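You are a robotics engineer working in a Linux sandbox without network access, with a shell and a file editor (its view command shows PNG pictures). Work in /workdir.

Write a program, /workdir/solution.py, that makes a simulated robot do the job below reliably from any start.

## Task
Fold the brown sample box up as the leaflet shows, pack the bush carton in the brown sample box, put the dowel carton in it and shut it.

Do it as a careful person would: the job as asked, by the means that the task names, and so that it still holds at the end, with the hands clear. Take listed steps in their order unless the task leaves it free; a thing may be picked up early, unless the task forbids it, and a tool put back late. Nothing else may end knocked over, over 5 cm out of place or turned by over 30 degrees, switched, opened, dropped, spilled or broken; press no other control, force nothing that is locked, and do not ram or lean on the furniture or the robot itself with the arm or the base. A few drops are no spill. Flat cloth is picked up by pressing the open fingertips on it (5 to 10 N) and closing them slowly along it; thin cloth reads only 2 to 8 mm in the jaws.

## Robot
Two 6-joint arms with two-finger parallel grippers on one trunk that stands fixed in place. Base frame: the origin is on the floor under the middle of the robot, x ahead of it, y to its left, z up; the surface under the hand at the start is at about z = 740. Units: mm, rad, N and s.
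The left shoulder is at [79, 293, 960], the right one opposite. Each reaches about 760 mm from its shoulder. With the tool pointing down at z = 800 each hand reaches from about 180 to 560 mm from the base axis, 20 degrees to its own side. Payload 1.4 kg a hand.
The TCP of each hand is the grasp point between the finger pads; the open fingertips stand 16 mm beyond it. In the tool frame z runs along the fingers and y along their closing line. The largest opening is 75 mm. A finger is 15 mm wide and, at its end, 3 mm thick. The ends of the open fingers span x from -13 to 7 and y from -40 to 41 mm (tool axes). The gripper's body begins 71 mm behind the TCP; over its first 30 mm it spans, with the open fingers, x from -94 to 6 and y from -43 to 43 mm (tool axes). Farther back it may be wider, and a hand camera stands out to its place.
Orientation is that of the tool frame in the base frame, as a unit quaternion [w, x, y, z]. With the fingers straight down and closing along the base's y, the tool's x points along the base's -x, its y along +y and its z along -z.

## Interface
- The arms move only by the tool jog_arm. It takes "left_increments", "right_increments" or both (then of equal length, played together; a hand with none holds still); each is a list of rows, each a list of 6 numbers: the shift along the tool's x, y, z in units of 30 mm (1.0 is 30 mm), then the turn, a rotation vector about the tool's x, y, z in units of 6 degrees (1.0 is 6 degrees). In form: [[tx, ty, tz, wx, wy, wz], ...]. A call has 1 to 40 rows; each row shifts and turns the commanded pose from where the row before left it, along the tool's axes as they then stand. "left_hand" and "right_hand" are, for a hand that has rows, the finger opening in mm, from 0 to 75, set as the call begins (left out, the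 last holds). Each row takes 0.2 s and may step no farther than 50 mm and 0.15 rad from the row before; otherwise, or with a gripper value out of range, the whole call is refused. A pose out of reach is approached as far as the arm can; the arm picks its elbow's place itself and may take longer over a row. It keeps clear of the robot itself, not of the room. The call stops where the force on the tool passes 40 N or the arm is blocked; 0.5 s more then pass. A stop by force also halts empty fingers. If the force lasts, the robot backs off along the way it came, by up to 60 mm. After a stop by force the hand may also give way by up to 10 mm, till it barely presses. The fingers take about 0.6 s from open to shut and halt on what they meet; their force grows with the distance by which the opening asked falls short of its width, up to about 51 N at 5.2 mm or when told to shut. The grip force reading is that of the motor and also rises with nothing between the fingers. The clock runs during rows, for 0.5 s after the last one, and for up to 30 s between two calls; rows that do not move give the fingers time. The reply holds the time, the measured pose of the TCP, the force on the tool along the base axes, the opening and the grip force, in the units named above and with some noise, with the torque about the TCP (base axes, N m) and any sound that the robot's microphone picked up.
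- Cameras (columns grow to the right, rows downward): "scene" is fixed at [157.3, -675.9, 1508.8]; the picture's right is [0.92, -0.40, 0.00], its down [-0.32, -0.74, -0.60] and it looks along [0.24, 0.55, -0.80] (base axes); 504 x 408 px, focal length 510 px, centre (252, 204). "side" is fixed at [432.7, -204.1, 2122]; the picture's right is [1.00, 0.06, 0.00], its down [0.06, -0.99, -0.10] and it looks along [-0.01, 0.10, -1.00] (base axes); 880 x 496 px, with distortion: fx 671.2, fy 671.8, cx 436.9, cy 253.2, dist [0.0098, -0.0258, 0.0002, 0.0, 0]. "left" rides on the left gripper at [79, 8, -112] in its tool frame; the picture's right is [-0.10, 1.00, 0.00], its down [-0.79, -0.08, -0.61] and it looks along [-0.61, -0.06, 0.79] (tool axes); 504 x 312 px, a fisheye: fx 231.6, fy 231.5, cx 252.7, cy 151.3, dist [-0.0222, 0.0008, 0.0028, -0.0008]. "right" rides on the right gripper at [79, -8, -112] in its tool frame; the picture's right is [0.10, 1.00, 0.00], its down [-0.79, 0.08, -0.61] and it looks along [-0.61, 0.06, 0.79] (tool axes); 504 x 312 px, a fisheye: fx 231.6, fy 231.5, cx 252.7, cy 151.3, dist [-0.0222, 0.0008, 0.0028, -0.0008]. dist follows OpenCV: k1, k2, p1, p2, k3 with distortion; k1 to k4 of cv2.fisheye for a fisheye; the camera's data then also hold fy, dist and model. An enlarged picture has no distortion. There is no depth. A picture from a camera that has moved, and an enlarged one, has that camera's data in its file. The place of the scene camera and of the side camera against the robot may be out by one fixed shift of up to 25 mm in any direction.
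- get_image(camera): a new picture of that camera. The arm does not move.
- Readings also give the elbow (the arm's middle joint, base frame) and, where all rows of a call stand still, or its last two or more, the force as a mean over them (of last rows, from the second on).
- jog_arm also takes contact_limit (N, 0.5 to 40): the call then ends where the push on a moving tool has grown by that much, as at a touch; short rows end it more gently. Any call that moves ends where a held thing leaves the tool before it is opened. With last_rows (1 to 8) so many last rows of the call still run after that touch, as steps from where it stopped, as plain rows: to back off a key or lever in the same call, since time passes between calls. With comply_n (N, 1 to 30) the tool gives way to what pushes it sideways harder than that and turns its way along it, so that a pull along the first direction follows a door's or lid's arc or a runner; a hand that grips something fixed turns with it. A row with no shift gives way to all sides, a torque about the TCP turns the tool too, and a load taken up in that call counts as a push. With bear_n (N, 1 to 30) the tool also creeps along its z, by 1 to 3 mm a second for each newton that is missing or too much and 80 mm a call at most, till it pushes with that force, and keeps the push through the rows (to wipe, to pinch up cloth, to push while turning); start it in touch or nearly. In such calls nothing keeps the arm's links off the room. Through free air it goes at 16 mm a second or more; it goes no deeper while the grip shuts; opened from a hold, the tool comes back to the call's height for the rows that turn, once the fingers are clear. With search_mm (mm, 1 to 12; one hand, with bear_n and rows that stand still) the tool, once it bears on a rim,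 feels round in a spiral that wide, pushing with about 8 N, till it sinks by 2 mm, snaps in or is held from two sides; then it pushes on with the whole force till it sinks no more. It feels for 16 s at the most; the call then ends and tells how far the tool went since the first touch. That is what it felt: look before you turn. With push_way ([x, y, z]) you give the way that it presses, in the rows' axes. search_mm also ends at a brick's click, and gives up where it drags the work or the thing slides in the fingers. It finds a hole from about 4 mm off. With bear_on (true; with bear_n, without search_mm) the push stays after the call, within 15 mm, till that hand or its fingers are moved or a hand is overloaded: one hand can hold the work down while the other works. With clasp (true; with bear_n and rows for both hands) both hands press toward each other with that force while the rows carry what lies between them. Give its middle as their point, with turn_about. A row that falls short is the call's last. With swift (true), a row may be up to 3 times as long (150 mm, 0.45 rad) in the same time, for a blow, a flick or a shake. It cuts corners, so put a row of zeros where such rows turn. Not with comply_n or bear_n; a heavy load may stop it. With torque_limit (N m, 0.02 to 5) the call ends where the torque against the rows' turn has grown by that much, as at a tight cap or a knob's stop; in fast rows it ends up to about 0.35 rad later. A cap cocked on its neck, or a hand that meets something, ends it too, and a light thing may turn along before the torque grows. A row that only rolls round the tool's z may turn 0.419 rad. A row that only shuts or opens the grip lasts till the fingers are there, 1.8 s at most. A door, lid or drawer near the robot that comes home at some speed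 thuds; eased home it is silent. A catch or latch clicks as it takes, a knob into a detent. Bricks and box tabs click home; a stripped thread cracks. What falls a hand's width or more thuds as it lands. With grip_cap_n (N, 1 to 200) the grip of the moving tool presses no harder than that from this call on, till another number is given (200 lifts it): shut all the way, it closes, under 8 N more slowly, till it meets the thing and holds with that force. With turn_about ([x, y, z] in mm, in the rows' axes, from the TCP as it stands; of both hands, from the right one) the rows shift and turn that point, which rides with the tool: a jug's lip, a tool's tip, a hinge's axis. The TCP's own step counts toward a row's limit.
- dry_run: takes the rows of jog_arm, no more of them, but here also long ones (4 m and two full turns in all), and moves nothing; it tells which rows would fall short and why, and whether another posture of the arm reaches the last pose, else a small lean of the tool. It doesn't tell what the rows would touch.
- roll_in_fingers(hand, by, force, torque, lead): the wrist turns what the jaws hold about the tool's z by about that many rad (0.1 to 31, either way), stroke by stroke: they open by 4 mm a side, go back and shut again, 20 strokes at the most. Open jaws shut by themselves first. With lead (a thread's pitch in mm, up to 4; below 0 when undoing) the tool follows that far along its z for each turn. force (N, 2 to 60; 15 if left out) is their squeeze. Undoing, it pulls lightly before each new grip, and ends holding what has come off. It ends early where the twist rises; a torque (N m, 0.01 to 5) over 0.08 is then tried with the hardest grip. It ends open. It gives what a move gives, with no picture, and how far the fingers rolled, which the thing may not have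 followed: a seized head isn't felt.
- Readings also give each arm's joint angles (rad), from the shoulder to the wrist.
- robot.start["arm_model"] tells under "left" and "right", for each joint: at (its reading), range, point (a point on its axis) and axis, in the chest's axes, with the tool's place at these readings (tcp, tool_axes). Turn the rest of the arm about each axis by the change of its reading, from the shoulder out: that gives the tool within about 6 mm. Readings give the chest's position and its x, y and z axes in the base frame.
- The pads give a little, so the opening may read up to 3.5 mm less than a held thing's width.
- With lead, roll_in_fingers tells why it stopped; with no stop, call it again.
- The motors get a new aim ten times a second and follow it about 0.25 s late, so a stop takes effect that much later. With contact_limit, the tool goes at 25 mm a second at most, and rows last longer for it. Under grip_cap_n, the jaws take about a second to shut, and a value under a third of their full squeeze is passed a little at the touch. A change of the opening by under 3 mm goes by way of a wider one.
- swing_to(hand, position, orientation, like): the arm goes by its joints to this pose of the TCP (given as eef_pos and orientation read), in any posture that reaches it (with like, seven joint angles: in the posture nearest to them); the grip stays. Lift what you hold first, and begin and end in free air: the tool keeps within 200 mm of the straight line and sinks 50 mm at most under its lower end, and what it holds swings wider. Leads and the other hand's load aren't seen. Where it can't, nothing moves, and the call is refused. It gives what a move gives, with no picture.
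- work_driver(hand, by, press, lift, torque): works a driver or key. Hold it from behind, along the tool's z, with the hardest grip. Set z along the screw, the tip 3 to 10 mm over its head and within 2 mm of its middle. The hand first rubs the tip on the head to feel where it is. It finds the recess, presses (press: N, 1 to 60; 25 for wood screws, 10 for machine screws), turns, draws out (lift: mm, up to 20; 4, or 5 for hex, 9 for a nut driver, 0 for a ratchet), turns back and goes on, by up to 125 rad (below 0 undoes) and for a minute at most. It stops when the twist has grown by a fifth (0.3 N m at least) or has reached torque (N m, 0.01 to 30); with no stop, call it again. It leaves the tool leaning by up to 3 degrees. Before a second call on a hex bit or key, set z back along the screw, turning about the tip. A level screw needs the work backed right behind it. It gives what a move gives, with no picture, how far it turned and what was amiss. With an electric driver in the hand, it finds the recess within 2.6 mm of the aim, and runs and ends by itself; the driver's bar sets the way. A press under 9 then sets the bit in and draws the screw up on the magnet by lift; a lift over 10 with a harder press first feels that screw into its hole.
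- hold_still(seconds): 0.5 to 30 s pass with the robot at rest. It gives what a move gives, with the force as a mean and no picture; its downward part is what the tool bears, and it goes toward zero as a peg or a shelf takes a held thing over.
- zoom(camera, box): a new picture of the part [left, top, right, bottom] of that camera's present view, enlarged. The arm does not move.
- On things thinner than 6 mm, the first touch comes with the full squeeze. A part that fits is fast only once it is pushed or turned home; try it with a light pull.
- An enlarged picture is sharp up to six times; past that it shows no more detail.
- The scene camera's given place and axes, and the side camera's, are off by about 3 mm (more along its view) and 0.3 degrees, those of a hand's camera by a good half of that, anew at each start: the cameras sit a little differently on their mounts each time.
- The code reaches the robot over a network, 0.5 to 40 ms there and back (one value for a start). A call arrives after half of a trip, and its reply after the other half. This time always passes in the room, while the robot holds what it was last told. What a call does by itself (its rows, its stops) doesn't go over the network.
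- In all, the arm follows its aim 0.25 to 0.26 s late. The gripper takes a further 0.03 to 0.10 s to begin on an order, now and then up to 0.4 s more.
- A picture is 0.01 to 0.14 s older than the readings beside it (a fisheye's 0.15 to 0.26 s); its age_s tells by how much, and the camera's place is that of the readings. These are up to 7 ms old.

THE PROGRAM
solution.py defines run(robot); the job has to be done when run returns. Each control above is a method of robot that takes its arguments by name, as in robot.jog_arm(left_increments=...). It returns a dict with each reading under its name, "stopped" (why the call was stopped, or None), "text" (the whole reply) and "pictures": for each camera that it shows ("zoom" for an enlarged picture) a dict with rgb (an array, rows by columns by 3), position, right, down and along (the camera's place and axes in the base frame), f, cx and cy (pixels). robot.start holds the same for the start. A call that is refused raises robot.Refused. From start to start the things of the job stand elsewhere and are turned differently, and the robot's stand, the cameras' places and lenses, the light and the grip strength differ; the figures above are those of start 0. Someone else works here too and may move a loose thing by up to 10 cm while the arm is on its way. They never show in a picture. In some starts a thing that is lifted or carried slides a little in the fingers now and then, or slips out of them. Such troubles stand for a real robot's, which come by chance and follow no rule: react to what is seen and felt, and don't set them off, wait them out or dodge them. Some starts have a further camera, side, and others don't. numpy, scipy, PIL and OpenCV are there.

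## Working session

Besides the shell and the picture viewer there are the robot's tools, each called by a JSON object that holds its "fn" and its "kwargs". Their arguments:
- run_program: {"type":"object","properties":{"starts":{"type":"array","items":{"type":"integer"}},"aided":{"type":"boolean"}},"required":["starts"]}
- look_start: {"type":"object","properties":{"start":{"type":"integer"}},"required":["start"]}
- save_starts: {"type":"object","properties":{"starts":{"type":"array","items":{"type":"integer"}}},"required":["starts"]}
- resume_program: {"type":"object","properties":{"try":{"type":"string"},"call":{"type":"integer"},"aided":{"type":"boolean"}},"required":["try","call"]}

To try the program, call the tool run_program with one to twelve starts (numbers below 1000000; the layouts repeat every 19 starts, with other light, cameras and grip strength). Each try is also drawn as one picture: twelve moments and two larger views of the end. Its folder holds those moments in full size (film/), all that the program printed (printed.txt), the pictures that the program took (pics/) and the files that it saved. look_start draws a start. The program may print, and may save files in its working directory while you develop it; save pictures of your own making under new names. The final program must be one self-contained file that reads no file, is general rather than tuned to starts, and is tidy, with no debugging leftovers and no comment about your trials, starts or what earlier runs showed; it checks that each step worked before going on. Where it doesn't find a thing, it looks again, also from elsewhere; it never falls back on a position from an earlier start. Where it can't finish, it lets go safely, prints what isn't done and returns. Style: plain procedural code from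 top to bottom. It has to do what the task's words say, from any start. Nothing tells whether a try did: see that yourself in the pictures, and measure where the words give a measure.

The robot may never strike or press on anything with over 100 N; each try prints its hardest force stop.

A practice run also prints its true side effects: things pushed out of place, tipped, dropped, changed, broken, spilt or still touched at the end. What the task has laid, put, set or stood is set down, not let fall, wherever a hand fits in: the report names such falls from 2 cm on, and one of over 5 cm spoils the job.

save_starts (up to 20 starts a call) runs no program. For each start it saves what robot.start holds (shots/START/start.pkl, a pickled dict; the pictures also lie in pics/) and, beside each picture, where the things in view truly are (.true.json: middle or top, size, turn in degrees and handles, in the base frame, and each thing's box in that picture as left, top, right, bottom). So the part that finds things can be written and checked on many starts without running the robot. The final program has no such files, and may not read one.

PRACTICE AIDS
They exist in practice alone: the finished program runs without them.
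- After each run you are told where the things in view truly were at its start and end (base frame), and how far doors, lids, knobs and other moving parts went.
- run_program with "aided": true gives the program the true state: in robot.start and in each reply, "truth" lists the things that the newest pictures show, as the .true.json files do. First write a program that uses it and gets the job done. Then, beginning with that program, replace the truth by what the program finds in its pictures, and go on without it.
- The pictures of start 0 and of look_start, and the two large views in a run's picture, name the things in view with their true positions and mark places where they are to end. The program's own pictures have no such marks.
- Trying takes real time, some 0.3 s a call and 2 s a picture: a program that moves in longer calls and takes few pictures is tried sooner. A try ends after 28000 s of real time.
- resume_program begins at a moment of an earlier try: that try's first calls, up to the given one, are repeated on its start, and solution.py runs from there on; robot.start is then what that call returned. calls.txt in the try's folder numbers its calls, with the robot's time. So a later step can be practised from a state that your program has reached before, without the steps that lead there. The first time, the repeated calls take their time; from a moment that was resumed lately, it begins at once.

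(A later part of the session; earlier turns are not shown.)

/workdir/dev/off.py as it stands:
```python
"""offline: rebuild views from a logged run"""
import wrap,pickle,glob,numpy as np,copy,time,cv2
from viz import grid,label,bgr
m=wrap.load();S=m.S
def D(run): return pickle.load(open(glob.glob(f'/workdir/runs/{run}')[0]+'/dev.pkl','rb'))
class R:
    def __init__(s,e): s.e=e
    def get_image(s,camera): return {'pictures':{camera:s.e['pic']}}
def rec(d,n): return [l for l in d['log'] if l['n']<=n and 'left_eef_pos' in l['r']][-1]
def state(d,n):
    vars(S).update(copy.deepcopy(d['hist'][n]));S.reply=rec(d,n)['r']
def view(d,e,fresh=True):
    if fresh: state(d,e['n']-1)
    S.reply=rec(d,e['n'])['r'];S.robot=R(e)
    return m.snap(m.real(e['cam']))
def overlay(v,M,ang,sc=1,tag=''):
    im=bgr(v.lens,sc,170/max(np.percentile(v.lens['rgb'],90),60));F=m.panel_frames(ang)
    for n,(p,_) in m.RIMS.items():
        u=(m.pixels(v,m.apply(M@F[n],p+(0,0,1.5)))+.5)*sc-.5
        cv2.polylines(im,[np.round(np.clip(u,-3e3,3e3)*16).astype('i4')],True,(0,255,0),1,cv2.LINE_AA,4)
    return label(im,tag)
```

```bash
cd /workdir/dev; cat parts/d_fold.py parts/e_shut.py parts/z_run.py
```

```text
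# ---------------------------------------------------------------- folding
# A crease that is held at an angle springs back to about 0.63 * (angle - 10), so each panel is folded too far.

# Panels that are raised from the table. name: (hand, width, places along the crease and sides for the camera)
CREASES = {'far side': ('right', 55.3, ((-30, 1), (-30, -1), (-10, 1), (-10, -1))),
           'near side': ('right', 55.3, ((40, 1), (40, -1), (55, 1), (55, -1))),
           'inner': ('left', 53.7, ((20, 1), (-20, -1), (0, 1), (0, -1))),
           'far wing': ('right', 47.2, ((-220, 1), (-220, -1))),
           'near wing': ('right', 47.2, ((220, 1), (220, -1))),
           'flap': ('right', 46.7, ((35, 1), (-35, -1)))}


def springs_back_to(angle):
    return 0.63 * (angle - 10)


def needed_for(rest_angle):
    return rest_angle / 0.63 + 10


def fingertips(hand, crease, way):
    """(x, z) of the inner and of the outer fingertip in the crease's frame."""
    width = reading(hand, 'width')
    return apply(inv(crease) @ where(hand), [inner_tip(way, width), inner_tip(way, -width)])[:, ::2]


def way_across(name, stances, leans=(0, 15, 25, -15)):
    """The tool's lean, its place along the crease and the camera's side, such that these stances are reached."""
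    hand, _, places = CREASES[name]
    crease = crease_frame(name)
    return choose(hand, lambda *way: [astride(crease, way, *stance) for stance in stances],
                  [(lean, *place) for lean in leans for place in places])


def lift(name, leans):
    """Squeeze the panel between its edge and a fingertip anchored at the crease, and roll it up about that tip."""
    hand, width, _ = CREASES[name]
    way, _ = way_across(name, [(42, 50, 0, 0, 7), (0, 63, 0, 75), (0, 63, 0, 0, 14), (25, 50, 0, 0, 11)], leans)
    crease, angle = crease_frame(name), S.angles[name]
    extent = width * np.cos(np.radians(angle))
    level = -np.degrees(3 / (extent - 3))

    def stance(*numbers):
        return astride(crease, way, *numbers)
    travel({hand: stance(0, extent + 8, -3, 75)[0]}, {hand: extent + 8})
    move({hand: [stance(level, extent + 8, -3, 8), stance(level, extent + 8, -3, 2, 13, 0.2)]}, step=15)
    z = fingertips(hand, crease, way)[0, 1] + 0.5
    for opening in extent - 2 - 3.2 * np.arange(4):
        fingers(hand, opening)
        x = fingertips(hand, crease, way)[0, 0]
        if reading(hand, 'gripper_force') > 3 and x > 0.5:
            break
    x = np.clip(x, 0, 7)
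    move({hand: stance(4, reading(hand, 'width'), x, z + 1, 16)}, turn=3.5)
    for roll, press, squeeze in ((11, 16, 99), (22, 14, 11), (32, 12, 8), (42, 10, 6)):
        if reading(hand, 'gripper_force') < squeeze:
            opening, x = opening - 3.2, x + 1
        move({hand: stance(roll, opening + 2, x, z + 2, press)}, {hand: opening}, turn=3.5)
        if reading(hand, 'gripper_force') < 1.5:
            break
    else:
        wait(3)
    move({hand: stance(roll, 70, 0, 2.5, 4)}, {hand: 70}, still=1)
    move({hand: [stance(roll, 70, 0, 8), stance(0.7 * roll, 70, -8, 20), stance(0, 70, -12, 80)]})
    S.angles[name] = max(angle, springs_back_to(angle + roll + 4))


def bend(name, most):
    """Pinch the half-raised panel upright, and roll it on over the crease as far as the arm can."""
    hand, width, _ = CREASES[name]
    crease, extent = crease_frame(name), width * np.cos(np.radians(S.angles[name]))

    def pinch(roll, depth, press=0):
        return roll, 0, -depth * np.sin(np.radians(roll)), 1.5 + depth * np.cos(np.radians(roll)), press
    for roll in most - np.arange(0, 20, 5):
        way, spare = way_across(name, [pinch(roll, 17, 6), (0, 0, extent / 2, 80), pinch(0, 15, 2), pinch(roll / 2, 16, 3)])
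        if spare > -8:
            break

    def stance(*numbers):
        return astride(crease, way, *numbers)
    travel({hand: stance(0, 0, extent / 2 + 1, 82)[0]}, {hand: extent + 22})
    move({hand: stance(0, 0, extent / 2 + 1, 16.5)}, step=15)
    move({hand: stance(*pinch(0, 15, 2))}, {hand: 0}, 15, step=5, still=4)
    move({hand: [stance(*pinch(roll / 2, 16, 3)), stance(*pinch(roll, 17, 6))]}, {hand: 0}, 25, turn=4.5)
    wait(7)
    S.angles[name] = max(S.angles[name], springs_back_to(85 + roll))
    back = min(S.angles[name] - 87, -3)
    move({hand: stance(*pinch(max(back, -15), 16, 1))}, turn=6)
    fingers(hand, 45 - back, FULL_GRIP)
    move({hand: stance(0, 0, -back / 2, 85)})


def flatten(name, angle):
    """Anchor one fingertip well inside a standing panel, and close the other finger down on it."""
    hand, width, _ = CREASES[name]
    crease, x = crease_frame(name), -width - 8
    way, _ = way_across(name, [(8, 75, x, 80), (8, 75, x, 2, 12), (30, 60, x, 2, 12)])

    def stance(*numbers):
        return astride(crease, way, *numbers)
    travel({hand: stance(6, 75, x + 12, 80)[0]}, {hand: 75})
    move({hand: [stance(6, 75, x + 12, 30), stance(8, 75, x, 10), stance(8, 75, x, 2, 12)]}, step=15)
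    move({hand: stance(30, 75, x, 2, 12)}, turn=4.5)
    for opening in (65, 55, 45, 37, 30, 25, 21, 17, 13):
        move({hand: stance(30, opening, x - 3, 2, 12)}, {hand: opening})
        inner, outer = fingertips(hand, crease, way)
        if np.degrees(np.arctan2(outer[1] - inner[1] + 3, outer[0])) > angle - 2:
            break
    wait(7)
    S.angles[name] = max(S.angles[name], springs_back_to(angle))
    for opening in (opening + 12, opening / 2 + 43, 75):
        move({hand: stance(30, opening, x + 2, 2, 8)}, {hand: opening})
    move({hand: [stance(15, 75, x + 5, 8), stance(6, 75, x + 14, 30), stance(0, 75, x + 16, 85)]}, step=15)


def inspect(name):
    """Look at a panel from the side on which its edge stands out against the table."""
    hand = CREASES[name][0]
    stance = (0, 0, 45 if S.angles[name] < 55 else -35, 90)
    way, _ = way_across(name, [stance, (0, 60, 0, 0, 14)])
    travel({hand: astride(crease_frame(name), way, *stance)[0]}, {hand: 75}, still=1)
    if not look(hand, name):
        overlook(name)


def raise_panel(name, station, least, roll):
    """Work on a panel until it rests at the least angle or more; roll is how far the hand may lie over."""
    rest(OTHER[CREASES[name][0]])
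    aim, leans = least + 4, (15, -15, 0, 25)
    for _ in range(16):
        if not attempt(inspect, name):
            continue
        angle = S.angles[name]
        if angle >= least:
            return True
        if not near_station(station, 20, 5):
            bring_to(station)
            rest(OTHER[CREASES[name][0]])
        elif angle < 30 or not roll:
            attempt(lift, name, leans)
            leans = leans if S.angles[name] > angle + 8 else leans[1:] + leans[:1]
        elif angle < 66:
            attempt(bend, name, roll)
        else:
            attempt(flatten, name, needed_for(aim))
            aim += 3
    return False


def fold_sides():
    return (raise_panel('far side', FAR_SIDE_STATION, 80, 55) and bring_to(NEAR_SIDE_STATION)
            and raise_panel('near side', NEAR_SIDE_STATION, 80, 45))


def hold_down(hand, T, force):
    """Press the blank on the table with the closed fingertips."""
    travel({hand: raised(T, 70)}, {hand: 0})
    move({hand: [raised(T, 8), push(T, (0, 0, -force))]}, step=20)


def lift_off(hand):
    T = S.goal[hand][0]
    move({hand: [raised(T, 4), raised(T, 70)]})


def fold_ear(hand, name, angle):
    """Fork the ear from above and twist it round its upright crease."""
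    side = PANELS[name][0]
    outward, end = np.sign(PANELS[name][3].mean(0))
    box, start, standing = on_table(*S.place), S.angles[name], S.angles[side]

    def fork(way, ear, wall=85, up=0):
        camera, pitch = way
        x, z = np.array([0, end * camera, 0]), np.array([-outward, 0, 0])
        R = spin(x=end * max(0, 20 - ear)) @ spin(z=outward * end * pitch) @ np.array([x, np.cross(z, x), z]).T
        frame = box @ panel_frames({side: wall, name: ear})[name]
        return raised(frame @ at(R, (outward * 120.8, end * (116.8 + 1.5 * camera), 1.5)), up)
    way, _ = choose(hand, lambda *way: [fork(way, start, standing, 64)] + [fork(way, a) for a in np.linspace(start, angle, 6)],
                    [(-1, 0), (1, 20), (-1, 15), (1, 30), (-1, -15), (1, 10), (-1, 30), (1, 40)])
    travel({hand: fork(way, start, standing, 64)}, {hand: 36})
    move({hand: fork(way, start, standing)}, step=20)
    fingers(hand, 4)
    move({hand: [fork(way, a) for a in np.linspace(start + 10, angle, 10)]})
    wait(7)
    S.angles[name] = springs_back_to(angle)
    move({hand: [fork(way, a) for a in np.linspace(angle - 10, S.angles[name], 5)]}, {hand: 12})
    fingers(hand, 20)
    move({hand: fork(way, S.angles[name], up=64)})


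def look_along(hand, y, *unsure):
    """Look at the box from over its middle line, from the hand's own end."""
    T = on_table(*S.place) @ at(facing(90 if hand == 'right' else -90), (0, y, 105))
    travel({hand: T}, {hand: 75}, still=1)
    if not look(hand, *unsure):
        overlook(*unsure)


def fold_ear_pair(end, hand, spot, angle):
    """Fold both ears at one end, while the other hand holds the blank at a spot near its other end."""
    holder, names = OTHER[hand], [f'near {end} ear', f'far {end} ear']

    def fold(name):
        p = apply(on_table(*S.place), spot)
        way, _ = choose(holder, lambda *way: [push(leaning(holder, p, *way), (0, 0, -12)), raised(leaning(holder, p, *way), 70)],
                        [(lean, twist) for lean in (32, 22) for twist in (0, 35, -35)], alone=True)
        hold_down(holder, leaning(holder, p, *way), 12)
        fold_ear(hand, name, angle)
        lift_off(holder)
    rest(holder)
    for _ in range(7):
        if not attempt(look_along, hand, -110 * np.sign(spot[1]), *names):
            continue
        waiting = [name for name in names if S.angles[name] < 65]
        if not waiting:
            return True
        if near_station(FRONT_STATION, 20, 5):
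            attempt(fold, waiting[0])
        else:
            bring_to(FRONT_STATION)
    return False


def fold_ears():
    """The inner wall gets its first crease in between, while the front ears are still out of the way."""
    return (bring_to(FRONT_STATION) and fold_ear_pair('back', 'right', (0, -170, 2), 155)
            and raise_panel('inner', FRONT_STATION, 30, 0) and fold_ear_pair('front', 'left', (0, 220, 2), 140))


def roll_front():
    """Sweep the front wall up, fork it and the inner wall together over the ears, and rock the tabs home."""
    crease, way = crease_frame('front'), (-22, 48, 1)

    def stance(*numbers):
        return astride(crease, way, *numbers)

    def bear(force, roll=0):
        return push(stance(roll, 10, -8.5, 15)[0], (0, 0, -force), (-90, 0, -71))
    travel({'left': stance(-35, 0, 140, 70)[0]}, {'left': 0})
    hold_down('right', on_table(*S.place) @ at(facing(90, -42), (0, 45, 2)), 14)
    move({'left': [stance(roll, 0, x, z) for roll, x, z in ((-35, 135, 6), (-35, 95, 6), (-35, 80, 35), (-25, 50, 70),
                                                            (-20, 15, 82), (-15, -14, 80))]}, step=12)
    move({'left': stance(-15, 60, -14, 80)}, {'left': 60}, step=10, still=1)
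    move({'left': stance(-45, 60, -17, 80)}, turn=5)
    move({'left': stance(-48, 43, -26, 76)}, {'left': 43}, step=4)
    move({'left': [stance(-r, 43, 2 - 43 * np.cos(np.radians(r)), 42 + 43 * np.sin(np.radians(r))) for r in (36, 24, 12, 0)]},
         turn=4)
    for press in (4, 8, 12, 16):
        move({'left': stance(0, 43, -40, 24, press)}, step=8, still=1)
        if fingertips('left', crease, way)[0, 1] < 43:
            break
    for opening in (33, 30, 27, 27, 27):
        move({'left': stance(0, 10, -8.5, 13, 4)}, {'left': 0}, step=8, still=4)
        if not 12 < reading('left', 'width') < 32:
            break
        move({'left': stance(0, opening, 3 - opening, 12, 4)}, {'left': opening}, step=8, still=2)
    heard = ''
    for _ in range(3 if 6 < reading('left', 'width') < 12 else 0):
        move({'left': bear(0)}, {'left': 7.5}, still=3)
        move({'left': bear(20)}, still=4)
        for roll in (4, -3, 6, -3, 0):
            move({'left': bear(20, roll)}, turn=3, still=2)
            heard += S.reply['text']
        move({'left': bear(0)}, {'left': 16}, still=2)
        heard += S.reply['text']
        if heard.count('click') >= 2:
            move({'left': bear(20)}, still=8)
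            break
    move({'left': stance(0, 60, -45, 14)}, {'left': 60}, still=2)
    move({'left': stance(-15, 60, -45, 90)})
    lift_off('right')
    return heard.count('click') >= 2


def fold_front():
    for _ in range(4):
        if bring_to(FRONT_STATION, 20, 5) and attempt(roll_front):
            S.angles.update({'near side': 89, 'far side': 89, 'near front ear': 90, 'far front ear': 90,
                             'front': 90, 'top': 80, 'inner': 100})
        else:
            S.angles.update(front=50, top=2, inner=48)
        rest('right')
        if attempt(look_along, 'left', -110, 'front') and S.angles['front'] > 82:
            return True
    return False


def crease_lid():
    """The lid's wings and flap can only be creased while the lid lies on the table."""
    return (raise_panel('far wing', FRONT_STATION, 86, 60) and bring_to(NEAR_WING_STATION)
            and raise_panel('near wing', NEAR_WING_STATION, 86, 46) and bring_to(LID_STATION, 20, 5)
            and raise_panel('flap', LID_STATION, 45, 0))
# ---------------------------------------------------------------- packing and shutting

def poke(y, z, roll, offset, force=(0, 0)):
    """Over the box's middle line, the hand rolled toward the front. The point that lies offset mm toward the front
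    from between the fingertips is at (y, z), and exerts the force along y and z."""
    box, tip = on_table(*S.place), (0, offset, 16)
    return push(box @ at(facing(0, 0, roll), (0, y, z), tip), box[:3, :3] @ (0, *force), tip)


def behind_lid(back, lid, lean=45, out=115):
    """Closed fingertips on the lid's outside, so far out from its crease, with the hinges at these angles."""
    return poke(*apply(panel_frames({'back': back, 'lid': lid})['lid'], (0, 131.7 + out, 0))[1:], -lean, 3)


def on_flap(lid, flap):
    return apply(panel_frames({'back': 90, 'lid': lid, 'flap': flap})['flap'], (0, 274.8 + 27, 0))[1:]


def see_box(*unsure):
    """Look at the folded box from over its front, with the left hand."""
    rest('right')
    travel({'left': poke(-110, 125, 15, 0)[0]}, {'left': 75}, still=1)
    if not look('left', *unsure):
        overlook(*unsure)


def pinch_front():
    def grip(pitch, z):
        return on_table(*S.place) @ at(facing(0, pitch), (0, -73, z))
    (pitch,), _ = choose('left', lambda pitch: [grip(pitch, 30), grip(pitch, 90)], [(-10,), (-20,), (-30,)], alone=True)
    travel({'left': grip(pitch, 90)}, {'left': 45})
    move({'left': grip(pitch, 30)}, step=15)
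    fingers('left', 0, 20)
    if not 6 < reading('left', 'width') < 13:
        raise RuntimeError('the front wall is not in the fingers')


def push_back_up():
    """Tip the box by its front wall, slip the other hand under the lid, and push the back wall upright."""
    travel({'right': poke(345, 75, -45, 3)[0]}, {'right': 0})
    pinch_front()
    box, level = on_table(*S.place), S.goal['left'][0]
    move({'left': box @ hinge((1, 0, 0), (0, -78, 0), 12) @ inv(box) @ level}, turn=3)
    move({'right': [poke(330, 20, -45, 3), poke(250, 20, -45, 3)]}, step=20)
    move({'left': raised(level, -2)}, turn=3)
    move({'right': [behind_lid(back, 0, 45, 125) for back in (25, 35, 45)] + [behind_lid(back, 0) for back in (55, 65, 75)]
          + [behind_lid(85, 0, 40), behind_lid(90, 6, 40)]}, step=15)
    wait(7)
    move({'right': [behind_lid(back, 0) for back in (80, 70, 60, 50, 40)] + [poke(290, 110, -45, 3)]})
    fingers('left', 45, FULL_GRIP)
    move({'left': raised(level, 70)})
    S.angles['back'] = springs_back_to(90)


def raise_back():
    for _ in range(5):
        if not attempt(see_box, 'back'):
            continue
        if S.angles['back'] > 38:
            return True
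        if near_station(LID_STATION, 25, 6):
            attempt(push_back_up)
        else:
            bring_to(LID_STATION)
    return False


def slot_in_box(x):
    return place_of(on_table(*S.place) @ pose(spin(z=90), (x, 5, 0)))


def reach_in_box(name):
    """How far the carton reaches toward the box's walls; 1 where it would begin to hinder the wings or the flap."""
    corners = (np.indices((2, 2, 1)).reshape(3, -1).T - (0.5, 0.5, 0)) * CARTONS[name]
    corners = apply(inv(on_table(*S.place)) @ on_table(*S.cartons[name]), corners)
    return abs((corners[:, :2] - (0, 7)) / (81, 64)).max()


def put_in(name, x):
    """Take a carton up, look at the box once more, and set the carton down in it, x from its middle."""
    if not holding('left'):
        options = [(way_to_carry('left', (S.cartons[name], slot_in_box(x) + (0, 0, turn)), (0, -10, 10)), turn)
                   for turn in (0, 180)]
        (way, spare), turn = max(options, key=lambda option: (min(option[0][1], 3), -abs(option[0][0][1])))
        if spare < 0:
            move_carton(name)
            return False
        S.carry = way, np.array([0, 0, turn])
        if not pick('left', name, way, 3 if reach_in_box(name) < 1.3 else 0):
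            return False
    way, turn = S.carry
    move({'left': raised(S.goal['left'][0], TABLE + 100 - S.goal['left'][0][2, 3])})
    travel({'left': over_carton(slot_in_box(x) + turn, way, 84)}, still=1)
    if holding('left') and not look('left'):
        overlook()
        rest('right')
    travel({'left': over_carton(slot_in_box(x) + turn, way, 80)})
    if not holding('left'):
        seek_carton(name)
        return False
    set_down('left', name, slot_in_box(x) + turn, way, 3)
    return see_carton('left', name, S.goal['left'][0]) and reach_in_box(name) < 1


def pack(name, x):
    for _ in range(8):
        if attempt(put_in, name, x):
            return True
    return False


def pack_bush():
    return pack('bush', -35)


def pack_dowel():
    return pack('dowel', 35)


def swing_lid():
    """The left hand keeps the box from sliding while the right pushes the lid more than half shut."""
    back, lid = S.angles['back'], S.angles['lid']
    travel({'right': poke(300, 130, -45, 3)[0]}, {'right': 0})
    pinch_front()
    move({'right': [behind_lid(a, lid) for a in np.linspace(back - 15, 85, 6)] + [behind_lid(90, max(12, lid), 35)]}, step=15)
    move({'left': poke(-78, 32, 0, 15)}, {'left': 30}, FULL_GRIP, still=1)
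    move({'left': [poke(-78, 48, 20, 15), poke(-78, 50, 50, 15)]}, turn=4.5)
    move({'right': [behind_lid(90, a, 40 - a / 4, 100) for a in (25, 40, 55) if a > lid]
          + [behind_lid(90, 55, 26, 100)]}, step=15)
    S.angles.update(back=90, lid=54)


def tuck_lid():
    """A left fingertip folds the flap in behind the front wall, against the right hand standing behind the box;
    the other fingertip then presses the lid down."""
    def fold_flap(lid, flap):
        p = on_flap(lid, flap)
        y, z = ((76.5, 56.7) - p) / np.linalg.norm((76.5, 56.7) - p)
        force = 0.1 * max(0, flap - start)
        move({'left': poke(*p, 25, 22.5, (force * y + z, force * z - y))}, step=8)
        trim('left', 0.8)
    move({'left': [poke(-150, 60, 50, 15), poke(-140, 170, 25, 22.5)], 'right': behind_lid(90, 55, 45, 85)},
         {'left': 45}, still=1)
    if not look('left', 'lid', 'flap'):
        raise RuntimeError('the box is not where it should be')
    start = S.angles['flap']
    move({'left': poke(*on_flap(55, start) + (-3, 15), 25, 22.5)})
    move({'left': poke(*on_flap(57, start + 7), 25, 22.5, (0, -1.5))}, step=8)
    move({'right': poke(70, 150, -45, 3)})
    travel({'right': poke(97, 90, -18, 0)[0]})
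    move({'right': poke(84, 14, -18, 0)}, step=15, still=1)
    trim('right')
    move({'right': [poke(80, 6, -18, 0), poke(80, 1, -18, 0, (0, -14))]}, step=5)
    S.place = place_of(on_table(*S.place) @ pose(p=(0, apply(inv(on_table(*S.place)) @ where('right'), TIP)[1] - 80, 0)))
    for lid, flap in ((58, start + 10), (59, 74), (60, 86)):
        fold_flap(lid, max(flap, start + 10))
    S.angles.update(lid=58, flap=86)
    look('left', 'lid', 'flap')
    for lid, flap in ((61, 98), (63, 106), (66, 108), (69, 107), (72, 105), (76, 102)):
        fold_flap(lid, flap)
    move({'left': [poke(y, z, roll, -22.5, force) for y, z, roll, force in
                   ((-26, 81, 20, (2, -3)), (-30, 75, 12, (1, -4)), (-34, 68, 5, (0, -5)))]}, step=6, turn=3.5)
    S.bias = {hand: bias * (hand == 'right') for hand, bias in S.bias.items()}
    move({'left': [poke(-38, 62, 0, -22.5, (0, -6)), poke(-40, 58, -5, -22.5, (0, -10))]}, step=6, turn=3.5)
    wait(8)
    lift_off('right')
    S.bias['right'] = np.zeros(6)
    move({'left': [poke(-40, 59, -5, -22.5, (0, -2)), poke(-40, 66, -5, -22.5)]}, step=3)
    move({'left': poke(-40, 130, -5, -22.5)}, step=15)
    S.angles.update(back=90, lid=90, flap=90)


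def shut_box():
    for _ in range(5):
        if not attempt(see_box, 'lid', 'back', 'lid'):
            continue
        if min(S.angles['back'], S.angles['lid']) > 82:
            return True
        if near_station(LID_STATION, 45, 10):
            attempt(swing_lid) and attempt(tuck_lid)
        else:
            bring_to(LID_STATION)
    return False
# ---------------------------------------------------------------- the job

def begin(robot):
    S.robot, S.reply, S.start = robot, robot.start, {key: robot.start[key] for key in ('arm_model', 'chest position')}
    S.grey, S.angles, S.held = {}, dict.fromkeys(PANELS, 0), dict.fromkeys(HANDS)
    load_arms(1)
```

```bash
cd /workdir/dev; cat wrap.py tr.py lifts.py; cat ../solution.py; python lifts.py 066
```

```text
"""development wrapper: logs calls, pictures and state; not part of the final program"""
import sys,glob,copy,pickle,time,types,traceback,os
import numpy as np
np.set_printoptions(suppress=True,linewidth=220)
def build():
    src='\n\n'.join(open(f).read().rstrip('\n')+'\n' for f in sorted(glob.glob('/workdir/dev/parts/*.py')))
    return src
def load(src=None,path='<sol>'):
    m=types.ModuleType('sol');exec(compile(src or build(),path,'exec'),m.__dict__);return m
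NAMES={'right side':'near side','left side':'far side','right front ear':'near front ear','left front ear':'far front ear','right back ear':'near back ear','left back ear':'far back ear','front wall':'front','wall top':'top','inner wall':'inner','back wall':'back','lid':'lid','right lid wing':'near wing','left lid wing':'far wing','lid flap':'flap'}
def truth(t,side=1):
    """(place, angles, cartons, tilt) in the virtual world"""
    if not t: return None,{},{},0
    d={e['name']:e for e in t};ang={};P=[];Q=[]
    for k,n in NAMES.items():
        e=d.get('brown sample box '+k)
        if e is None: continue
        if side<0: n=n.replace('near','@').replace('far','near').replace('@','far')
        ang[n]=e['now']
        p={'near side':(91.5,0),'far side':(-91.5,0),'front':(0,-76.5),'back':(0,76.5)}.get(n)
        if p: P.append(p);Q.append(np.array(e['pivot'][:2])*(1,side))
    b=d.get('brown sample box');place=None
    if b: P.append((0,0));Q.append(np.array(b['centre'][:2])*(1,side))
    if len(P)>1:
        P=np.array(P)@[1,1j];Q=np.array(Q)@[1,1j]
        y=np.angle(((Q-Q.mean())*np.conj(P-P.mean())).sum());c=Q.mean()-P.mean()*np.exp(1j*y)
        place=np.array([c.real,c.imag,np.degrees(y)%360])
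    cart={n:np.array([e['centre'][0],side*e['centre'][1],side*e['yaw'],e['centre'][2],e.get('tilt',0)]) for n in ('bush','dowel') for e in [d.get(n+' carton')] if e}
    return place,ang,cart,(b or {}).get('tilt',0)
class Proxy:
    def __init__(s,robot,sol,n=0):
        s.r=robot;s.sol=sol;s.n=n;s.start=robot.start;s.Refused=robot.Refused;s.hist={};s.log=[];s.pics=[];s.marks={};s.truth=robot.start.get('truth');s.t=robot.start.get('time_s',0);s.tag=''
    def state(s): return {k:(v if k in('start','arm','sets') else copy.deepcopy(v)) for k,v in vars(s.sol.S).items() if k not in('robot','reply')}
    def __getattr__(s,name):
        def call(**a):
            S=s.sol.S;s.hist[s.n]=s.state()
            r=getattr(s.r,name)(**a);s.n+=1;s.t=r.get('time_s',s.t);s.truth=r.get('truth',s.truth)
            st=[f.name for f in traceback.extract_stack()[:-1] if f.filename.endswith('sol.py')]
            e=dict(n=s.n,name=name,args={k:(v if not k.endswith('ments') else len(v)) for k,v in a.items()},r={k:v for k,v in r.items() if k!='pictures'},stack=st,tag=s.tag)
            s.log.append(e)
            for k,p in r.get('pictures',{}).items(): s.pics.append(dict(n=s.n,cam=a.get('camera'),pic=p,stack=st))
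            extra=[l for l in r['text'].split('\n') if l and not l.startswith(('left_','right_','time_s','chest','left joints','right joints','stops so far','truth'))]
            if extra and name!='get_image' and name!='zoom': print(f'  [{s.n}] {st[-4:-2]}',' | '.join(extra)[:170])
            return r
        return call
    def save(s):
        s.hist[s.n]=s.state()
        pickle.dump(dict(hist=s.hist,log=s.log,pics=s.pics,marks=s.marks),open('dev.pkl','wb'))
def folder(run): return glob.glob(f'/workdir/runs/{run:03d}_*')[0]
def data(run): return pickle.load(open(folder(run)+'/dev.pkl','rb'))
def setup(robot):
    src=build();path=os.path.abspath('sol.py');open(path,'w').write(src);sol=load(src,path)
    return sol,Proxy(robot,sol)
def instrument(m,P):
    """print what the program believes beside the truth"""
    S=m.S;look=m.look;choose=m.choose
    def short(n): return ''.join(w[0] for w in n.split()[:-1])+n.split()[-1][:4]
    def tr(): return truth(P.truth,S.side)
    def lk(h,*u):
        t=time.time();ok=look(h,*u);p,a,c,tilt=tr()
        d='' if p is None else ' d'+str(((S.place-p+180)%360-180).round(1))
        print(f'{P.n} t{P.t:.0f} look {h[0]}',ok if not ok else '',S.place.round().astype(int),d,' '.join(f"{short(n)} {S.angles[n]:.0f}/{a.get(n,float('nan')):.0f}" for n in m.PANELS if n in u or (n in a and abs(a[n]-S.angles[n])>4)),f'tilt{tilt}'*(tilt>1))
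        return ok
    m.look=lk
    sc=m.see_carton
    def see(h,name,hover):
        ok=sc(h,name,hover);c=tr()[2].get(name);p=S.cartons[name]
        print(f'{P.n} t{P.t:.0f} carton',name,h[0],ok,p.round().astype(int),'' if c is None else ((p-c[:3]+90)%180-90).round(1));return ok
    m.see_carton=see
    def ch(h,path,options,*a,**k):
        r=choose(h,path,options,*a,**k);who=traceback.extract_stack()[-2].name
        if not who.startswith('way_to') and (r[1]<5 or P.verbose): print('  choose',who,h[0],r[0],round(r[1]))
        return r
    m.choose=ch;P.verbose=False
class Abort(Exception): pass
def job(robot,steps,resume=None,extra=None,fails=2):
    """steps: names of step functions (or (name,args)); resume: (run, step name or call number)"""
    m,P=setup(robot);S=m.S;t0=time.time();instrument(m,P);m.P=P
    try:
        if resume:
            d=data(resume[0],robot) ;n=d['marks'].get(resume[1],resume[1]);vars(S).update(copy.deepcopy(d['hist'][n] if n not in d.get('at',{}) else d['at'][n]))
            S.robot=P;S.reply=robot.start;P.n=n;P.hist={k:v for k,v in d['hist'].items() if k<=n};P.marks={k:v for k,v in d['marks'].items() if v<=n}
        else: m.begin(P)
        if extra: extra(m,P)
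        rt=m.retreat;cnt=[0]
        def retreat():
            cnt[0]+=1
            if cnt[0]>fails: raise Abort()
            rt()
        m.retreat=retreat
        for name in steps:
            P.marks[name]=P.n
            ok=name(m,P) if callable(name) else m.attempt(getattr(m,name))
            if callable(name): del P.marks[name]
            p,a,c,_=truth(P.truth,S.side)
            print(f"== {getattr(name,'__name__',name)} {ok} call {P.n} t{P.t:.0f}",'' if p is None else p.round().astype(int))
            if ok is False: break
        print('wall',round(time.time()-t0),' '.join(f'{k}:{v:.0f}' for k,v in truth(P.truth,S.side)[1].items()))
    except Abort: print('ABORT',P.n)
    finally: P.save()
def data(run,robot=None):
    fs=glob.glob(f'/workdir/runs/{run:03d}_*') if isinstance(run,int) else glob.glob(f'/workdir/runs/{run}')
    if len(fs)>1: fs=[f for f in fs if f.split('_')[-1]==os.getcwd().split('_')[-1]]
    return pickle.load(open(fs[0]+'/dev.pkl','rb'))
"""trace of a run: tr.py RUN first last  (true angles that changed, tips, width, grip)"""
import sys
from off import *
d=D(sys.argv[1]);a,b=int(sys.argv[2]),int(sys.argv[3]);last={};lp=None
def short(n): return ''.join(w[0] for w in n.split()[:-1])+n.split()[-1][:4]
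for l in d['log']:
    if l['n'] not in d['hist'] : continue
    side=d['hist'][l['n']].get('side',1)
    p,ang,c,tilt=wrap.truth(l['r'].get('truth'),side)
    if a<=l['n']<=b and l['name']!='get_image':
        state(d,l['n']);out=[]
        for h in m.HANDS:
            if m.real(h)+'_increments' in l['args']:
                T=m.where(h);B=m.on_table(*(S.place));w=m.reading(h,'width')
                tp=m.apply(m.inv(B)@T,[(0,-w/2,16),(0,w/2,16)]).round().astype(int)
                out.append(f"{h[0]} {tp[0]}{tp[1] if w>3 else ''} w{w:.0f} G{m.reading(h,'gripper_force'):.0f} F{np.linalg.norm(m.reading(h,'force')):.0f}")
        ch=' '.join(f'{short(k)}:{v:.0f}' for k,v in ang.items() if abs(v-last.get(k,0))>=1.5)
        mv='' if p is None or (lp is not None and abs(p-lp).max()<1.5) else str(p.round().astype(int))
        if mv: lp=p
        print(l['n'],[f for f in l['stack'] if f not in('move','play','wait','attempt')][-1],*out,ch,mv,f'tilt{tilt:.0f}'*(tilt>1.5),(l['r'].get('stopped') or '')[:60])
        last.update({k:v for k,v in ang.items() if abs(v-last.get(k,0))>=1.5})
    elif l['n']<a: last.update(ang)
"""statistics of the lift passes"""
import sys,glob
from off import *
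for run in [r for a in sys.argv[1:] for r in sorted(glob.glob(f'/workdir/runs/{a}*'))]:
    d=pickle.load(open(run+'/dev.pkl','rb'));seq=[];cur=None
    for l in d['log']:
        if 'lift' in l['stack']:
            if cur is None: cur=[];seq.append(cur)
            cur.append(l)
        else: cur=None
    for c in seq:
        if c[0]['n'] not in d['hist']: continue
        side=d['hist'][c[0]['n']].get('side',1)
        tr=[wrap.truth(l['r'].get('truth'),side) for l in c]
        state(d,c[0]['n'])
        h=[h for h in m.HANDS if m.real(h)+'_increments' in c[0]['args']][0]
        T=m.where(h);best=None
        for n in m.CREASES:
            if m.CREASES[n][0]!=h: continue
            p=m.apply(m.inv(m.crease_frame(n))@T,m.TIP);q=m.apply(m.inv(m.on_table(*S.place))@T,m.TIP)
            e=np.linalg.norm(q[:2]-m.PANELS[n][3].mean(0))
            if best is None or e<best[0]: best=(e,n)
        n=best[1];a0=tr[0][1].get(n,0)
        if a0>6: continue
        out=[]
        for l,t in zip(c[1:8],tr[1:8]):
            if l['name']!='jog_arm' or l['n'] not in d['hist']: continue
            state(d,l['n']);T=m.where(h);w=m.reading(h,'width')
            C=m.crease_frame(n);Tc=m.inv(C)@T
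            lean=np.degrees(np.arcsin(Tc[1,2]))
            tx=5 if (Tc[:3,0][2]<-.1) else -8 if Tc[:3,0][2]>.1 else 0
            tp=m.apply(Tc,[(tx,-w/2,16),(tx,w/2,16)]);tp=tp[np.argsort(tp[:,0])]
            roll=np.degrees(np.arctan2(tp[1,2]-tp[0,2],tp[1,0]-tp[0,0]))
            if 'fingers' in l['stack'] or not out: out.append(f"x{tp[0,0]:.1f} dz{tp[0,2]-tp[1,2]:.1f} w{w:.1f} G{m.reading(h,'gripper_force'):.0f}");r0=roll
            else:
                out.append(f"[r{roll-r0:.1f} a{t[1].get(n,0):.1f} G{m.reading(h,'gripper_force'):.0f}]")
                if roll>16: break
        top=max(t[1].get(n,0) for t in tr)
        print(run[-9:],c[0]['n'],n[:6],f'lean{lean:.0f} a{a0:.0f}','OK ' if top>30 else 'BAD',f'{top:.0f}','|'.join(out))
import sys; sys.path.insert(0,'/workdir/dev')
import wrap
def run(robot): wrap.job(robot,['find_blank','park_cartons','lay_out_blank','fold_sides','fold_ears','fold_front','crease_lid','raise_back','pack_bush','pack_dowel','shut_box'],fails=5)
66_start3 87 far si lean15 a0 BAD 0 x-6.1 dz4.0 w62.8 G0|x1.8 dz2.7 w53.5 G0|x4.0 dz2.4 w50.8 G2|x6.5 dz2.0 w47.5 G3|x9.4 dz2.1 w43.9 G3|[r6.7 a0.0 G0]|[r13.1 a0.0 G0]
66_start3 99 far si lean15 a0 BAD 0 x-6.6 dz4.0 w62.8 G0|x1.6 dz2.6 w53.5 G0|x3.8 dz2.5 w50.6 G1|x6.3 dz2.2 w47.0 G2|x7.9 dz2.2 w45.1 G5|[r6.4 a0.0 G0]|[r13.1 a0.0 G0]
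66_start3 111 far si lean-0 a0 BAD 0 x-4.5 dz3.8 w62.6 G0|x3.8 dz2.5 w53.3 G0|x5.0 dz2.4 w50.8 G4|[r6.0 a0.1 G0]|[r12.7 a0.1 G0]|[r14.8 a0.1 G0]|[r2.9 a0.1 G0]
66_start3 121 far si lean25 a0 BAD 0 x-7.1 dz4.2 w62.8 G0|x1.5 dz2.6 w53.3 G0|x3.8 dz2.4 w50.6 G1|x6.5 dz2.2 w47.0 G4|[r6.1 a0.0 G0]|[r12.6 a0.0 G0]|[r15.2 a0.0 G0]
66_start3 132 far si lean14 a0 BAD 0 x-6.7 dz4.2 w62.8 G0|x1.5 dz2.9 w53.5 G0|x3.9 dz2.5 w50.6 G1|x6.5 dz2.2 w47.2 G4|[r6.0 a0.0 G0]|[r12.8 a0.0 G0]|[r13.8 a0.0 G0]
66_start3 143 far si lean14 a0 BAD 12 x-6.3 dz3.5 w62.8 G0|x1.9 dz2.3 w54.0 G2|x4.3 dz2.1 w50.6 G5|[r5.9 a6.0 G5]|[r12.6 a12.5 G10]|[r23.2 a0.1 G0]
66_start3 154 far si lean14 a0 BAD 0 x-5.8 dz3.5 w62.8 G0|x2.5 dz2.2 w53.5 G0|x5.0 dz2.0 w50.4 G0|x8.2 dz1.6 w47.0 G0|x10.4 dz1.4 w44.1 G0|[r6.3 a0.0 G0]|[r12.6 a0.0 G0]
66_start3 178 far si lean0 a0 BAD 0 x-5.1 dz3.9 w62.8 G0|x3.2 dz2.8 w53.5 G0|x5.7 dz2.5 w50.8 G1|x7.6 dz2.3 w47.5 G5|[r6.1 a0.0 G0]|[r12.6 a0.0 G0]|[r15.1 a0.0 G0]
66_start3 189 far si lean25 a0 BAD 0 x-6.1 dz3.9 w62.8 G0|x2.1 dz2.6 w53.5 G0|x4.1 dz2.4 w50.6 G1|x6.6 dz2.2 w47.2 G3|[r6.2 a0.0 G0]|[r12.5 a0.0 G0]|[r15.0 a0.0 G0]
66_start3 200 far si lean16 a0 BAD 0 x-6.5 dz3.8 w62.8 G0|x2.5 dz2.6 w53.5 G0|x4.8 dz2.3 w50.0 G2|x6.7 dz2.3 w47.5 G3|x9.9 dz1.9 w43.9 G3|[r6.6 a0.0 G0]|[r12.8 a0.0 G0]
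66_start3 212 far si lean15 a0 BAD 0 x-6.3 dz4.0 w62.8 G0|x1.9 dz2.6 w53.5 G0|x4.2 dz2.4 w50.8 G2|x6.8 dz2.3 w47.7 G5|[r6.0 a0.0 G0]|[r12.5 a0.0 G0]|[r14.9 a0.0 G0]
66_start3 223 far si lean0 a0 BAD 6 x-5.2 dz4.0 w63.2 G0|x4.0 dz2.4 w53.3 G1|x5.2 dz2.3 w51.2 G6|[r5.8 a5.5 G5]|[r12.6 a0.0 G0]|[r14.7 a0.0 G0]|[r2.8 a0.0 G0]
66_start3 233 far si lean25 a0 BAD 0 x-5.8 dz3.9 w62.8 G0|x2.5 dz2.5 w53.5 G0|x4.6 dz2.3 w50.6 G2|x7.0 dz2.1 w47.2 G3|[r6.1 a0.0 G0]|[r12.2 a0.0 G0]|[r15.0 a0.0 G0]
66_start3 244 far si lean15 a0 BAD 0 x-4.8 dz3.8 w62.8 G0|x2.8 dz2.5 w53.8 G0|x5.0 dz2.2 w50.2 G3|x7.3 dz2.2 w47.7 G3|x9.8 dz1.9 w44.5 G5|[r6.4 a0.0 G0]|[r12.7 a0.0 G0]
66_start3 256 far si lean14 a0 BAD 0 x-5.6 dz3.5 w62.8 G0|x2.0 dz2.4 w54.0 G1|x5.2 dz2.3 w50.2 G2|x7.0 dz2.1 w48.1 G4|[r6.1 a0.0 G0]|[r12.7 a0.0 G0]|[r14.2 a0.0 G0]
66_start4 72 far si lean15 a0 BAD 0 x-3.5 dz3.5 w62.5 G0|x4.7 dz2.3 w53.7 G2|x7.2 dz2.1 w50.2 G3|[r5.8 a0.1 G0]|[r12.4 a0.1 G0]|[r15.2 a0.1 G0]|[r3.2 a0.1 G0]
66_start4 82 far si lean15 a0 BAD 0 x-5.9 dz3.6 w62.7 G0|x2.8 dz2.2 w53.7 G0|x4.6 dz2.1 w50.0 G3|x6.8 dz2.1 w47.6 G3|x9.7 dz2.0 w44.2 G3|[r6.8 a0.0 G0]|[r13.2 a0.0 G0]
66_start4 94 far si lean0 a0 BAD 0 x-3.8 dz3.6 w62.7 G0|x4.3 dz2.2 w53.8 G1|x6.3 dz2.3 w50.0 G2|x7.9 dz2.1 w47.9 G4|[r6.3 a0.0 G0]|[r12.8 a0.0 G0]|[r15.0 a0.0 G0]
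66_start4 105 far si lean25 a0 BAD 0 x-5.5 dz3.8 w62.4 G0|x2.6 dz2.4 w53.2 G0|x4.7 dz2.3 w50.4 G1|x7.2 dz2.0 w47.2 G5|[r5.7 a0.0 G0]|[r12.3 a0.0 G0]|[r14.2 a0.0 G0]
66_start4 116 far si lean15 a0 BAD 0 x-4.6 dz3.6 w62.7 G0|x4.2 dz2.3 w53.4 G0|x6.0 dz2.3 w50.5 G0|x8.2 dz2.0 w47.3 G5|[r6.2 a0.0 G0]|[r12.7 a0.0 G0]|[r15.4 a0.0 G0]
66_start4 127 far si lean15 a0 BAD 0 x-5.5 dz3.7 w62.6 G0|x3.2 dz2.5 w53.4 G0|x5.6 dz2.2 w50.5 G1|x8.0 dz1.9 w47.6 G6|[r6.0 a0.0 G0]|[r12.5 a0.0 G0]|[r14.7 a0.0 G0]
66_start4 138 far si lean-0 a0 BAD 5 x-5.5 dz3.9 w62.7 G0|x3.2 dz2.5 w53.5 G0|x4.9 dz2.1 w51.5 G6|[r5.3 a5.0 G5]|[r12.6 a0.0 G0]|[r14.6 a0.0 G0]|[r2.4 a0.0 G0]
66_start4 148 far si lean25 a0 BAD 5 x-3.7 dz3.3 w62.6 G0|x4.7 dz2.2 w53.8 G1|x6.7 dz1.9 w50.5 G4|[r5.7 a5.4 G4]|[r12.8 a0.0 G0]|[r14.9 a0.0 G0]|[r2.2 a0.0 G0]
66_start4 158 far si lean15 a0 BAD 0 x-4.2 dz3.6 w62.7 G0|x4.3 dz2.2 w53.8 G1|x6.5 dz2.2 w50.3 G3|[r6.2 a0.1 G0]|[r12.4 a0.1 G0]|[r14.5 a0.1 G0]|[r2.7 a0.1 G0]
66_start4 168 far si lean15 a0 BAD 0 x-5.9 dz3.9 w62.6 G0|x2.7 dz2.3 w53.4 G0|x4.6 dz2.1 w50.6 G1|x7.4 dz2.2 w46.8 G1|x9.5 dz2.0 w44.5 G4|[r6.7 a0.0 G0]|[r13.0 a0.0 G0]
66_start4 180 far si lean0 a0 BAD 6 x-5.5 dz4.0 w62.7 G0|x3.1 dz2.5 w53.5 G0|x5.2 dz2.3 w50.6 G0|x7.5 dz2.1 w47.9 G7|[r5.9 a6.0 G7]|[r12.6 a0.0 G0]|[r15.2 a0.0 G0]
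66_start4 191 far si lean25 a0 BAD 0 x-6.9 dz3.5 w63.2 G0|x2.8 dz2.5 w53.0 G0|x4.7 dz2.2 w50.4 G2|x7.2 dz1.8 w47.2 G5|[r6.0 a0.0 G0]|[r12.2 a0.0 G0]|[r14.5 a0.0 G0]
66_start4 202 far si lean15 a0 BAD 0 x-6.2 dz3.9 w62.7 G0|x2.8 dz2.5 w53.4 G0|x4.8 dz2.2 w50.8 G2|x7.6 dz2.0 w47.7 G5|[r6.0 a0.0 G0]|[r12.4 a0.0 G0]|[r15.0 a0.0 G0]
66_start4 213 far si lean15 a0 BAD 0 x-5.4 dz3.5 w62.6 G0|x2.4 dz2.2 w53.8 G1|x5.3 dz2.0 w50.2 G3|x7.0 dz2.0 w48.0 G4|[r6.1 a0.0 G0]|[r12.5 a0.1 G0]|[r14.7 a0.0 G0]
66_start4 224 far si lean0 a0 BAD 6 x-5.3 dz3.7 w62.6 G0|x2.9 dz2.5 w53.5 G0|x5.2 dz2.3 w50.7 G1|x7.1 dz2.1 w48.0 G8|[r5.8 a6.1 G8]|[r13.0 a0.0 G0]|[r15.3 a0.0 G0]
66_start4 235 far si lean25 a0 BAD 0 x-6.2 dz3.8 w63.2 G0|x2.7 dz2.2 w53.5 G1|x4.8 dz2.0 w51.1 G3|x7.3 dz1.8 w47.7 G3|[r5.7 a0.0 G0]|[r12.0 a0.0 G0]|[r14.8 a0.0 G0]
66_start6 99 far si lean15 a0 BAD 12 x-6.3 dz3.8 w63.2 G0|x3.0 dz2.3 w53.5 G2|x4.8 dz2.4 w51.2 G3|[r6.3 a5.7 G4]|[r12.7 a12.5 G9]|[r23.5 a0.0 G0]
66_start6 110 far si lean16 a0 OK  43 x-5.9 dz3.8 w62.8 G0|x3.0 dz2.5 w53.5 G0|x4.6 dz2.3 w51.0 G3|[r5.8 a5.6 G3]|[r12.6 a12.3 G6]|[r23.3 a23.2 G14]
66_start6 161 near s lean0 a0 OK  39 x-0.4 dz2.9 w62.8 G0|x3.9 dz2.3 w54.4 G9|[r5.6 a5.8 G8]|[r12.4 a12.4 G7]|[r23.1 a23.2 G6]
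66_start6 271 inner lean-14 a0 OK  37 x0.9 dz2.5 w61.3 G0|x4.5 dz2.3 w51.9 G2|x5.9 dz2.3 w49.4 G3|x8.7 dz2.2 w46.2 G4|[r6.3 a6.0 G5]|[r12.7 a11.3 G15]|[r23.7 a18.2 G15]
66_start6 401 far wi lean-15 a0 BAD 13 x-3.0 dz3.8 w54.6 G0|x5.4 dz2.4 w45.4 G0|x7.1 dz2.3 w42.8 G2|x9.5 dz2.1 w39.9 G6|[r7.0 a6.6 G6]|[r13.4 a13.4 G14]|[r24.0 a0.1 G0]
66_start6 413 far wi lean-15 a0 BAD 6 x-3.3 dz3.9 w54.8 G0|x5.6 dz2.5 w44.7 G0|x7.0 dz2.3 w42.0 G2|x9.6 dz2.2 w39.5 G4|[r6.9 a6.0 G4]|[r13.6 a0.1 G0]|[r14.5 a0.3 G0]
66_start6 424 far wi lean15 a0 OK  34 x-4.1 dz3.7 w54.6 G0|x4.5 dz2.3 w44.9 G1|x6.2 dz2.3 w42.4 G3|x8.3 dz2.1 w39.5 G6|[r7.0 a7.4 G6]|[r13.6 a14.4 G14]|[r24.4 a25.2 G14]
66_start6 489 near w lean14 a0 OK  44 x-1.8 dz3.2 w54.8 G0|x4.5 dz2.6 w45.8 G6|[r6.9 a6.6 G5]|[r13.7 a13.7 G11]|[r24.2 a24.3 G11]
66_start6 580 flap lean-13 a1 OK  34 x-2.2 dz2.9 w54.4 G0|x4.7 dz2.2 w45.1 G5|[r6.2 a6.1 G4]|[r12.6 a12.7 G12]|[r23.3 a23.9 G10]
66_start8 55 far si lean15 a0 OK  43 x-4.4 dz3.5 w62.6 G0|x2.5 dz2.6 w53.8 G1|x5.5 dz2.3 w50.8 G5|[r6.2 a5.9 G4]|[r12.8 a12.6 G11]|[r23.9 a23.6 G12]
66_start8 106 near s lean-13 a0 OK  34 x0.8 dz2.4 w62.8 G0|x4.5 dz2.5 w53.6 G4|[r5.5 a5.2 G3]|[r12.4 a12.2 G12]|[r23.4 a23.8 G9]
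66_start8 214 inner lean-13 a0 OK  36 x0.7 dz2.3 w61.7 G0|x4.3 dz2.4 w52.0 G2|x6.9 dz2.2 w49.0 G5|[r5.7 a5.5 G5]|[r12.4 a10.8 G12]|[r23.2 a17.5 G12]
66_start8 321 far wi lean-15 a0 BAD 6 x-1.9 dz3.6 w55.1 G0|x7.2 dz2.1 w45.2 G2|x8.6 dz2.0 w42.1 G0|x9.7 dz1.9 w40.3 G6|[r6.1 a6.0 G6]|[r13.3 a0.1 G0]|[r15.4 a0.0 G0]
66_start8 332 far wi lean14 a0 BAD 0 x-4.1 dz3.4 w54.5 G0|x3.6 dz2.3 w45.9 G1|x6.2 dz2.2 w42.5 G3|x8.5 dz2.1 w39.2 G4|[r7.0 a0.1 G0]|[r13.5 a0.1 G0]|[r15.3 a0.0 G0]
66_start8 343 far wi lean-1 a0 BAD 0 x-2.6 dz3.8 w54.7 G0|x6.1 dz2.5 w45.4 G0|x7.9 dz2.3 w42.7 G1|x9.3 dz2.1 w39.6 G5|[r6.9 a0.1 G0]|[r13.7 a0.1 G0]|[r14.0 a0.0 G0]
66_start8 354 far wi lean-25 a0 BAD 6 x-1.1 dz3.3 w54.7 G0|x6.9 dz2.1 w44.8 G1|x7.8 dz2.2 w41.9 G0|x9.2 dz1.9 w40.1 G7|[r6.9 a6.1 G7]|[r13.7 a0.1 G0]|[r16.0 a0.0 G0]
66_start8 365 far wi lean-15 a0 BAD 0 x-4.3 dz3.8 w54.5 G0|x4.6 dz2.4 w45.4 G0|x7.3 dz2.3 w42.3 G0|x9.0 dz2.1 w40.0 G4|[r6.9 a0.1 G0]|[r13.7 a0.1 G0]|[r14.3 a0.1 G0]
66_start8 376 far wi lean14 a0 BAD 0 x-5.3 dz4.1 w54.5 G0|x3.4 dz2.8 w45.4 G0|x6.2 dz2.4 w42.3 G0|x7.9 dz2.1 w38.9 G3|x9.4 dz2.0 w37.3 G7|[r7.3 a0.0 G0]|[r14.1 a0.1 G0]
66_start8 388 far wi lean-1 a0 BAD 7 x-6.5 dz4.2 w55.3 G0|x3.5 dz2.5 w45.0 G0|x5.9 dz2.4 w41.9 G0|x6.7 dz2.2 w40.9 G11|[r6.9 a6.9 G10]|[r14.0 a0.0 G0]|[r15.4 a0.0 G0]
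66_start8 399 far wi lean24 a0 BAD 7 x-4.0 dz3.8 w55.3 G0|x5.5 dz2.4 w45.2 G0|x6.9 dz2.3 w42.1 G1|x8.5 dz2.1 w40.3 G6|[r7.1 a6.6 G6]|[r14.1 a0.0 G0]|[r14.9 a0.0 G0]
66_start8 410 far wi lean-15 a0 BAD 7 x-3.6 dz3.9 w54.7 G0|x5.1 dz2.4 w45.4 G0|x6.9 dz2.3 w42.5 G1|x9.4 dz2.0 w39.4 G5|[r7.3 a6.7 G5]|[r13.6 a0.1 G0]|[r15.1 a0.0 G0]
66_start8 421 far wi lean14 a0 BAD 0 x-5.5 dz3.8 w54.5 G0|x3.2 dz2.5 w45.4 G0|x4.9 dz2.2 w43.0 G2|x7.5 dz1.8 w39.8 G4|[r6.6 a0.1 G0]|[r13.3 a0.1 G0]|[r14.0 a0.1 G0]
66_start8 432 far wi lean-1 a0 BAD 7 x-4.0 dz3.8 w54.4 G0|x4.5 dz2.5 w45.2 G0|x6.4 dz2.4 w42.1 G0|x7.8 dz2.1 w40.3 G6|[r6.9 a6.7 G6]|[r14.4 a0.1 G0]|[r15.0 a0.0 G0]
66_start8 456 far wi lean-26 a0 BAD 0 x-1.8 dz3.5 w54.7 G0|x6.3 dz2.1 w45.0 G1|x7.4 dz2.2 w42.5 G2|x10.0 dz1.9 w39.1 G4|[r6.9 a0.1 G0]|[r13.3 a0.1 G0]|[r14.0 a0.0 G0]
66_start8 467 far wi lean-16 a0 BAD 0 x-4.5 dz3.8 w54.7 G0|x4.7 dz2.5 w45.5 G0|x6.7 dz2.3 w42.7 G1|x9.0 dz2.0 w39.4 G4|[r7.0 a0.1 G0]|[r13.7 a0.1 G0]|[r14.8 a0.1 G0]
66_start8 478 far wi lean14 a0 BAD 0 x-4.7 dz4.0 w54.7 G0|x4.3 dz2.6 w45.5 G0|x6.5 dz2.3 w42.7 G1|x8.9 dz2.1 w39.4 G5|[r7.3 a0.1 G0]|[r13.6 a0.1 G0]|[r14.2 a0.1 G0]
66_start8 489 far wi lean-1 a0 OK  44 x-4.1 dz3.8 w54.7 G0|x4.8 dz2.5 w45.4 G0|x6.5 dz2.4 w42.5 G1|x8.3 dz2.1 w40.0 G8|[r7.2 a7.1 G8]|[r13.9 a13.8 G20]|[r24.7 a24.6 G19]
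```

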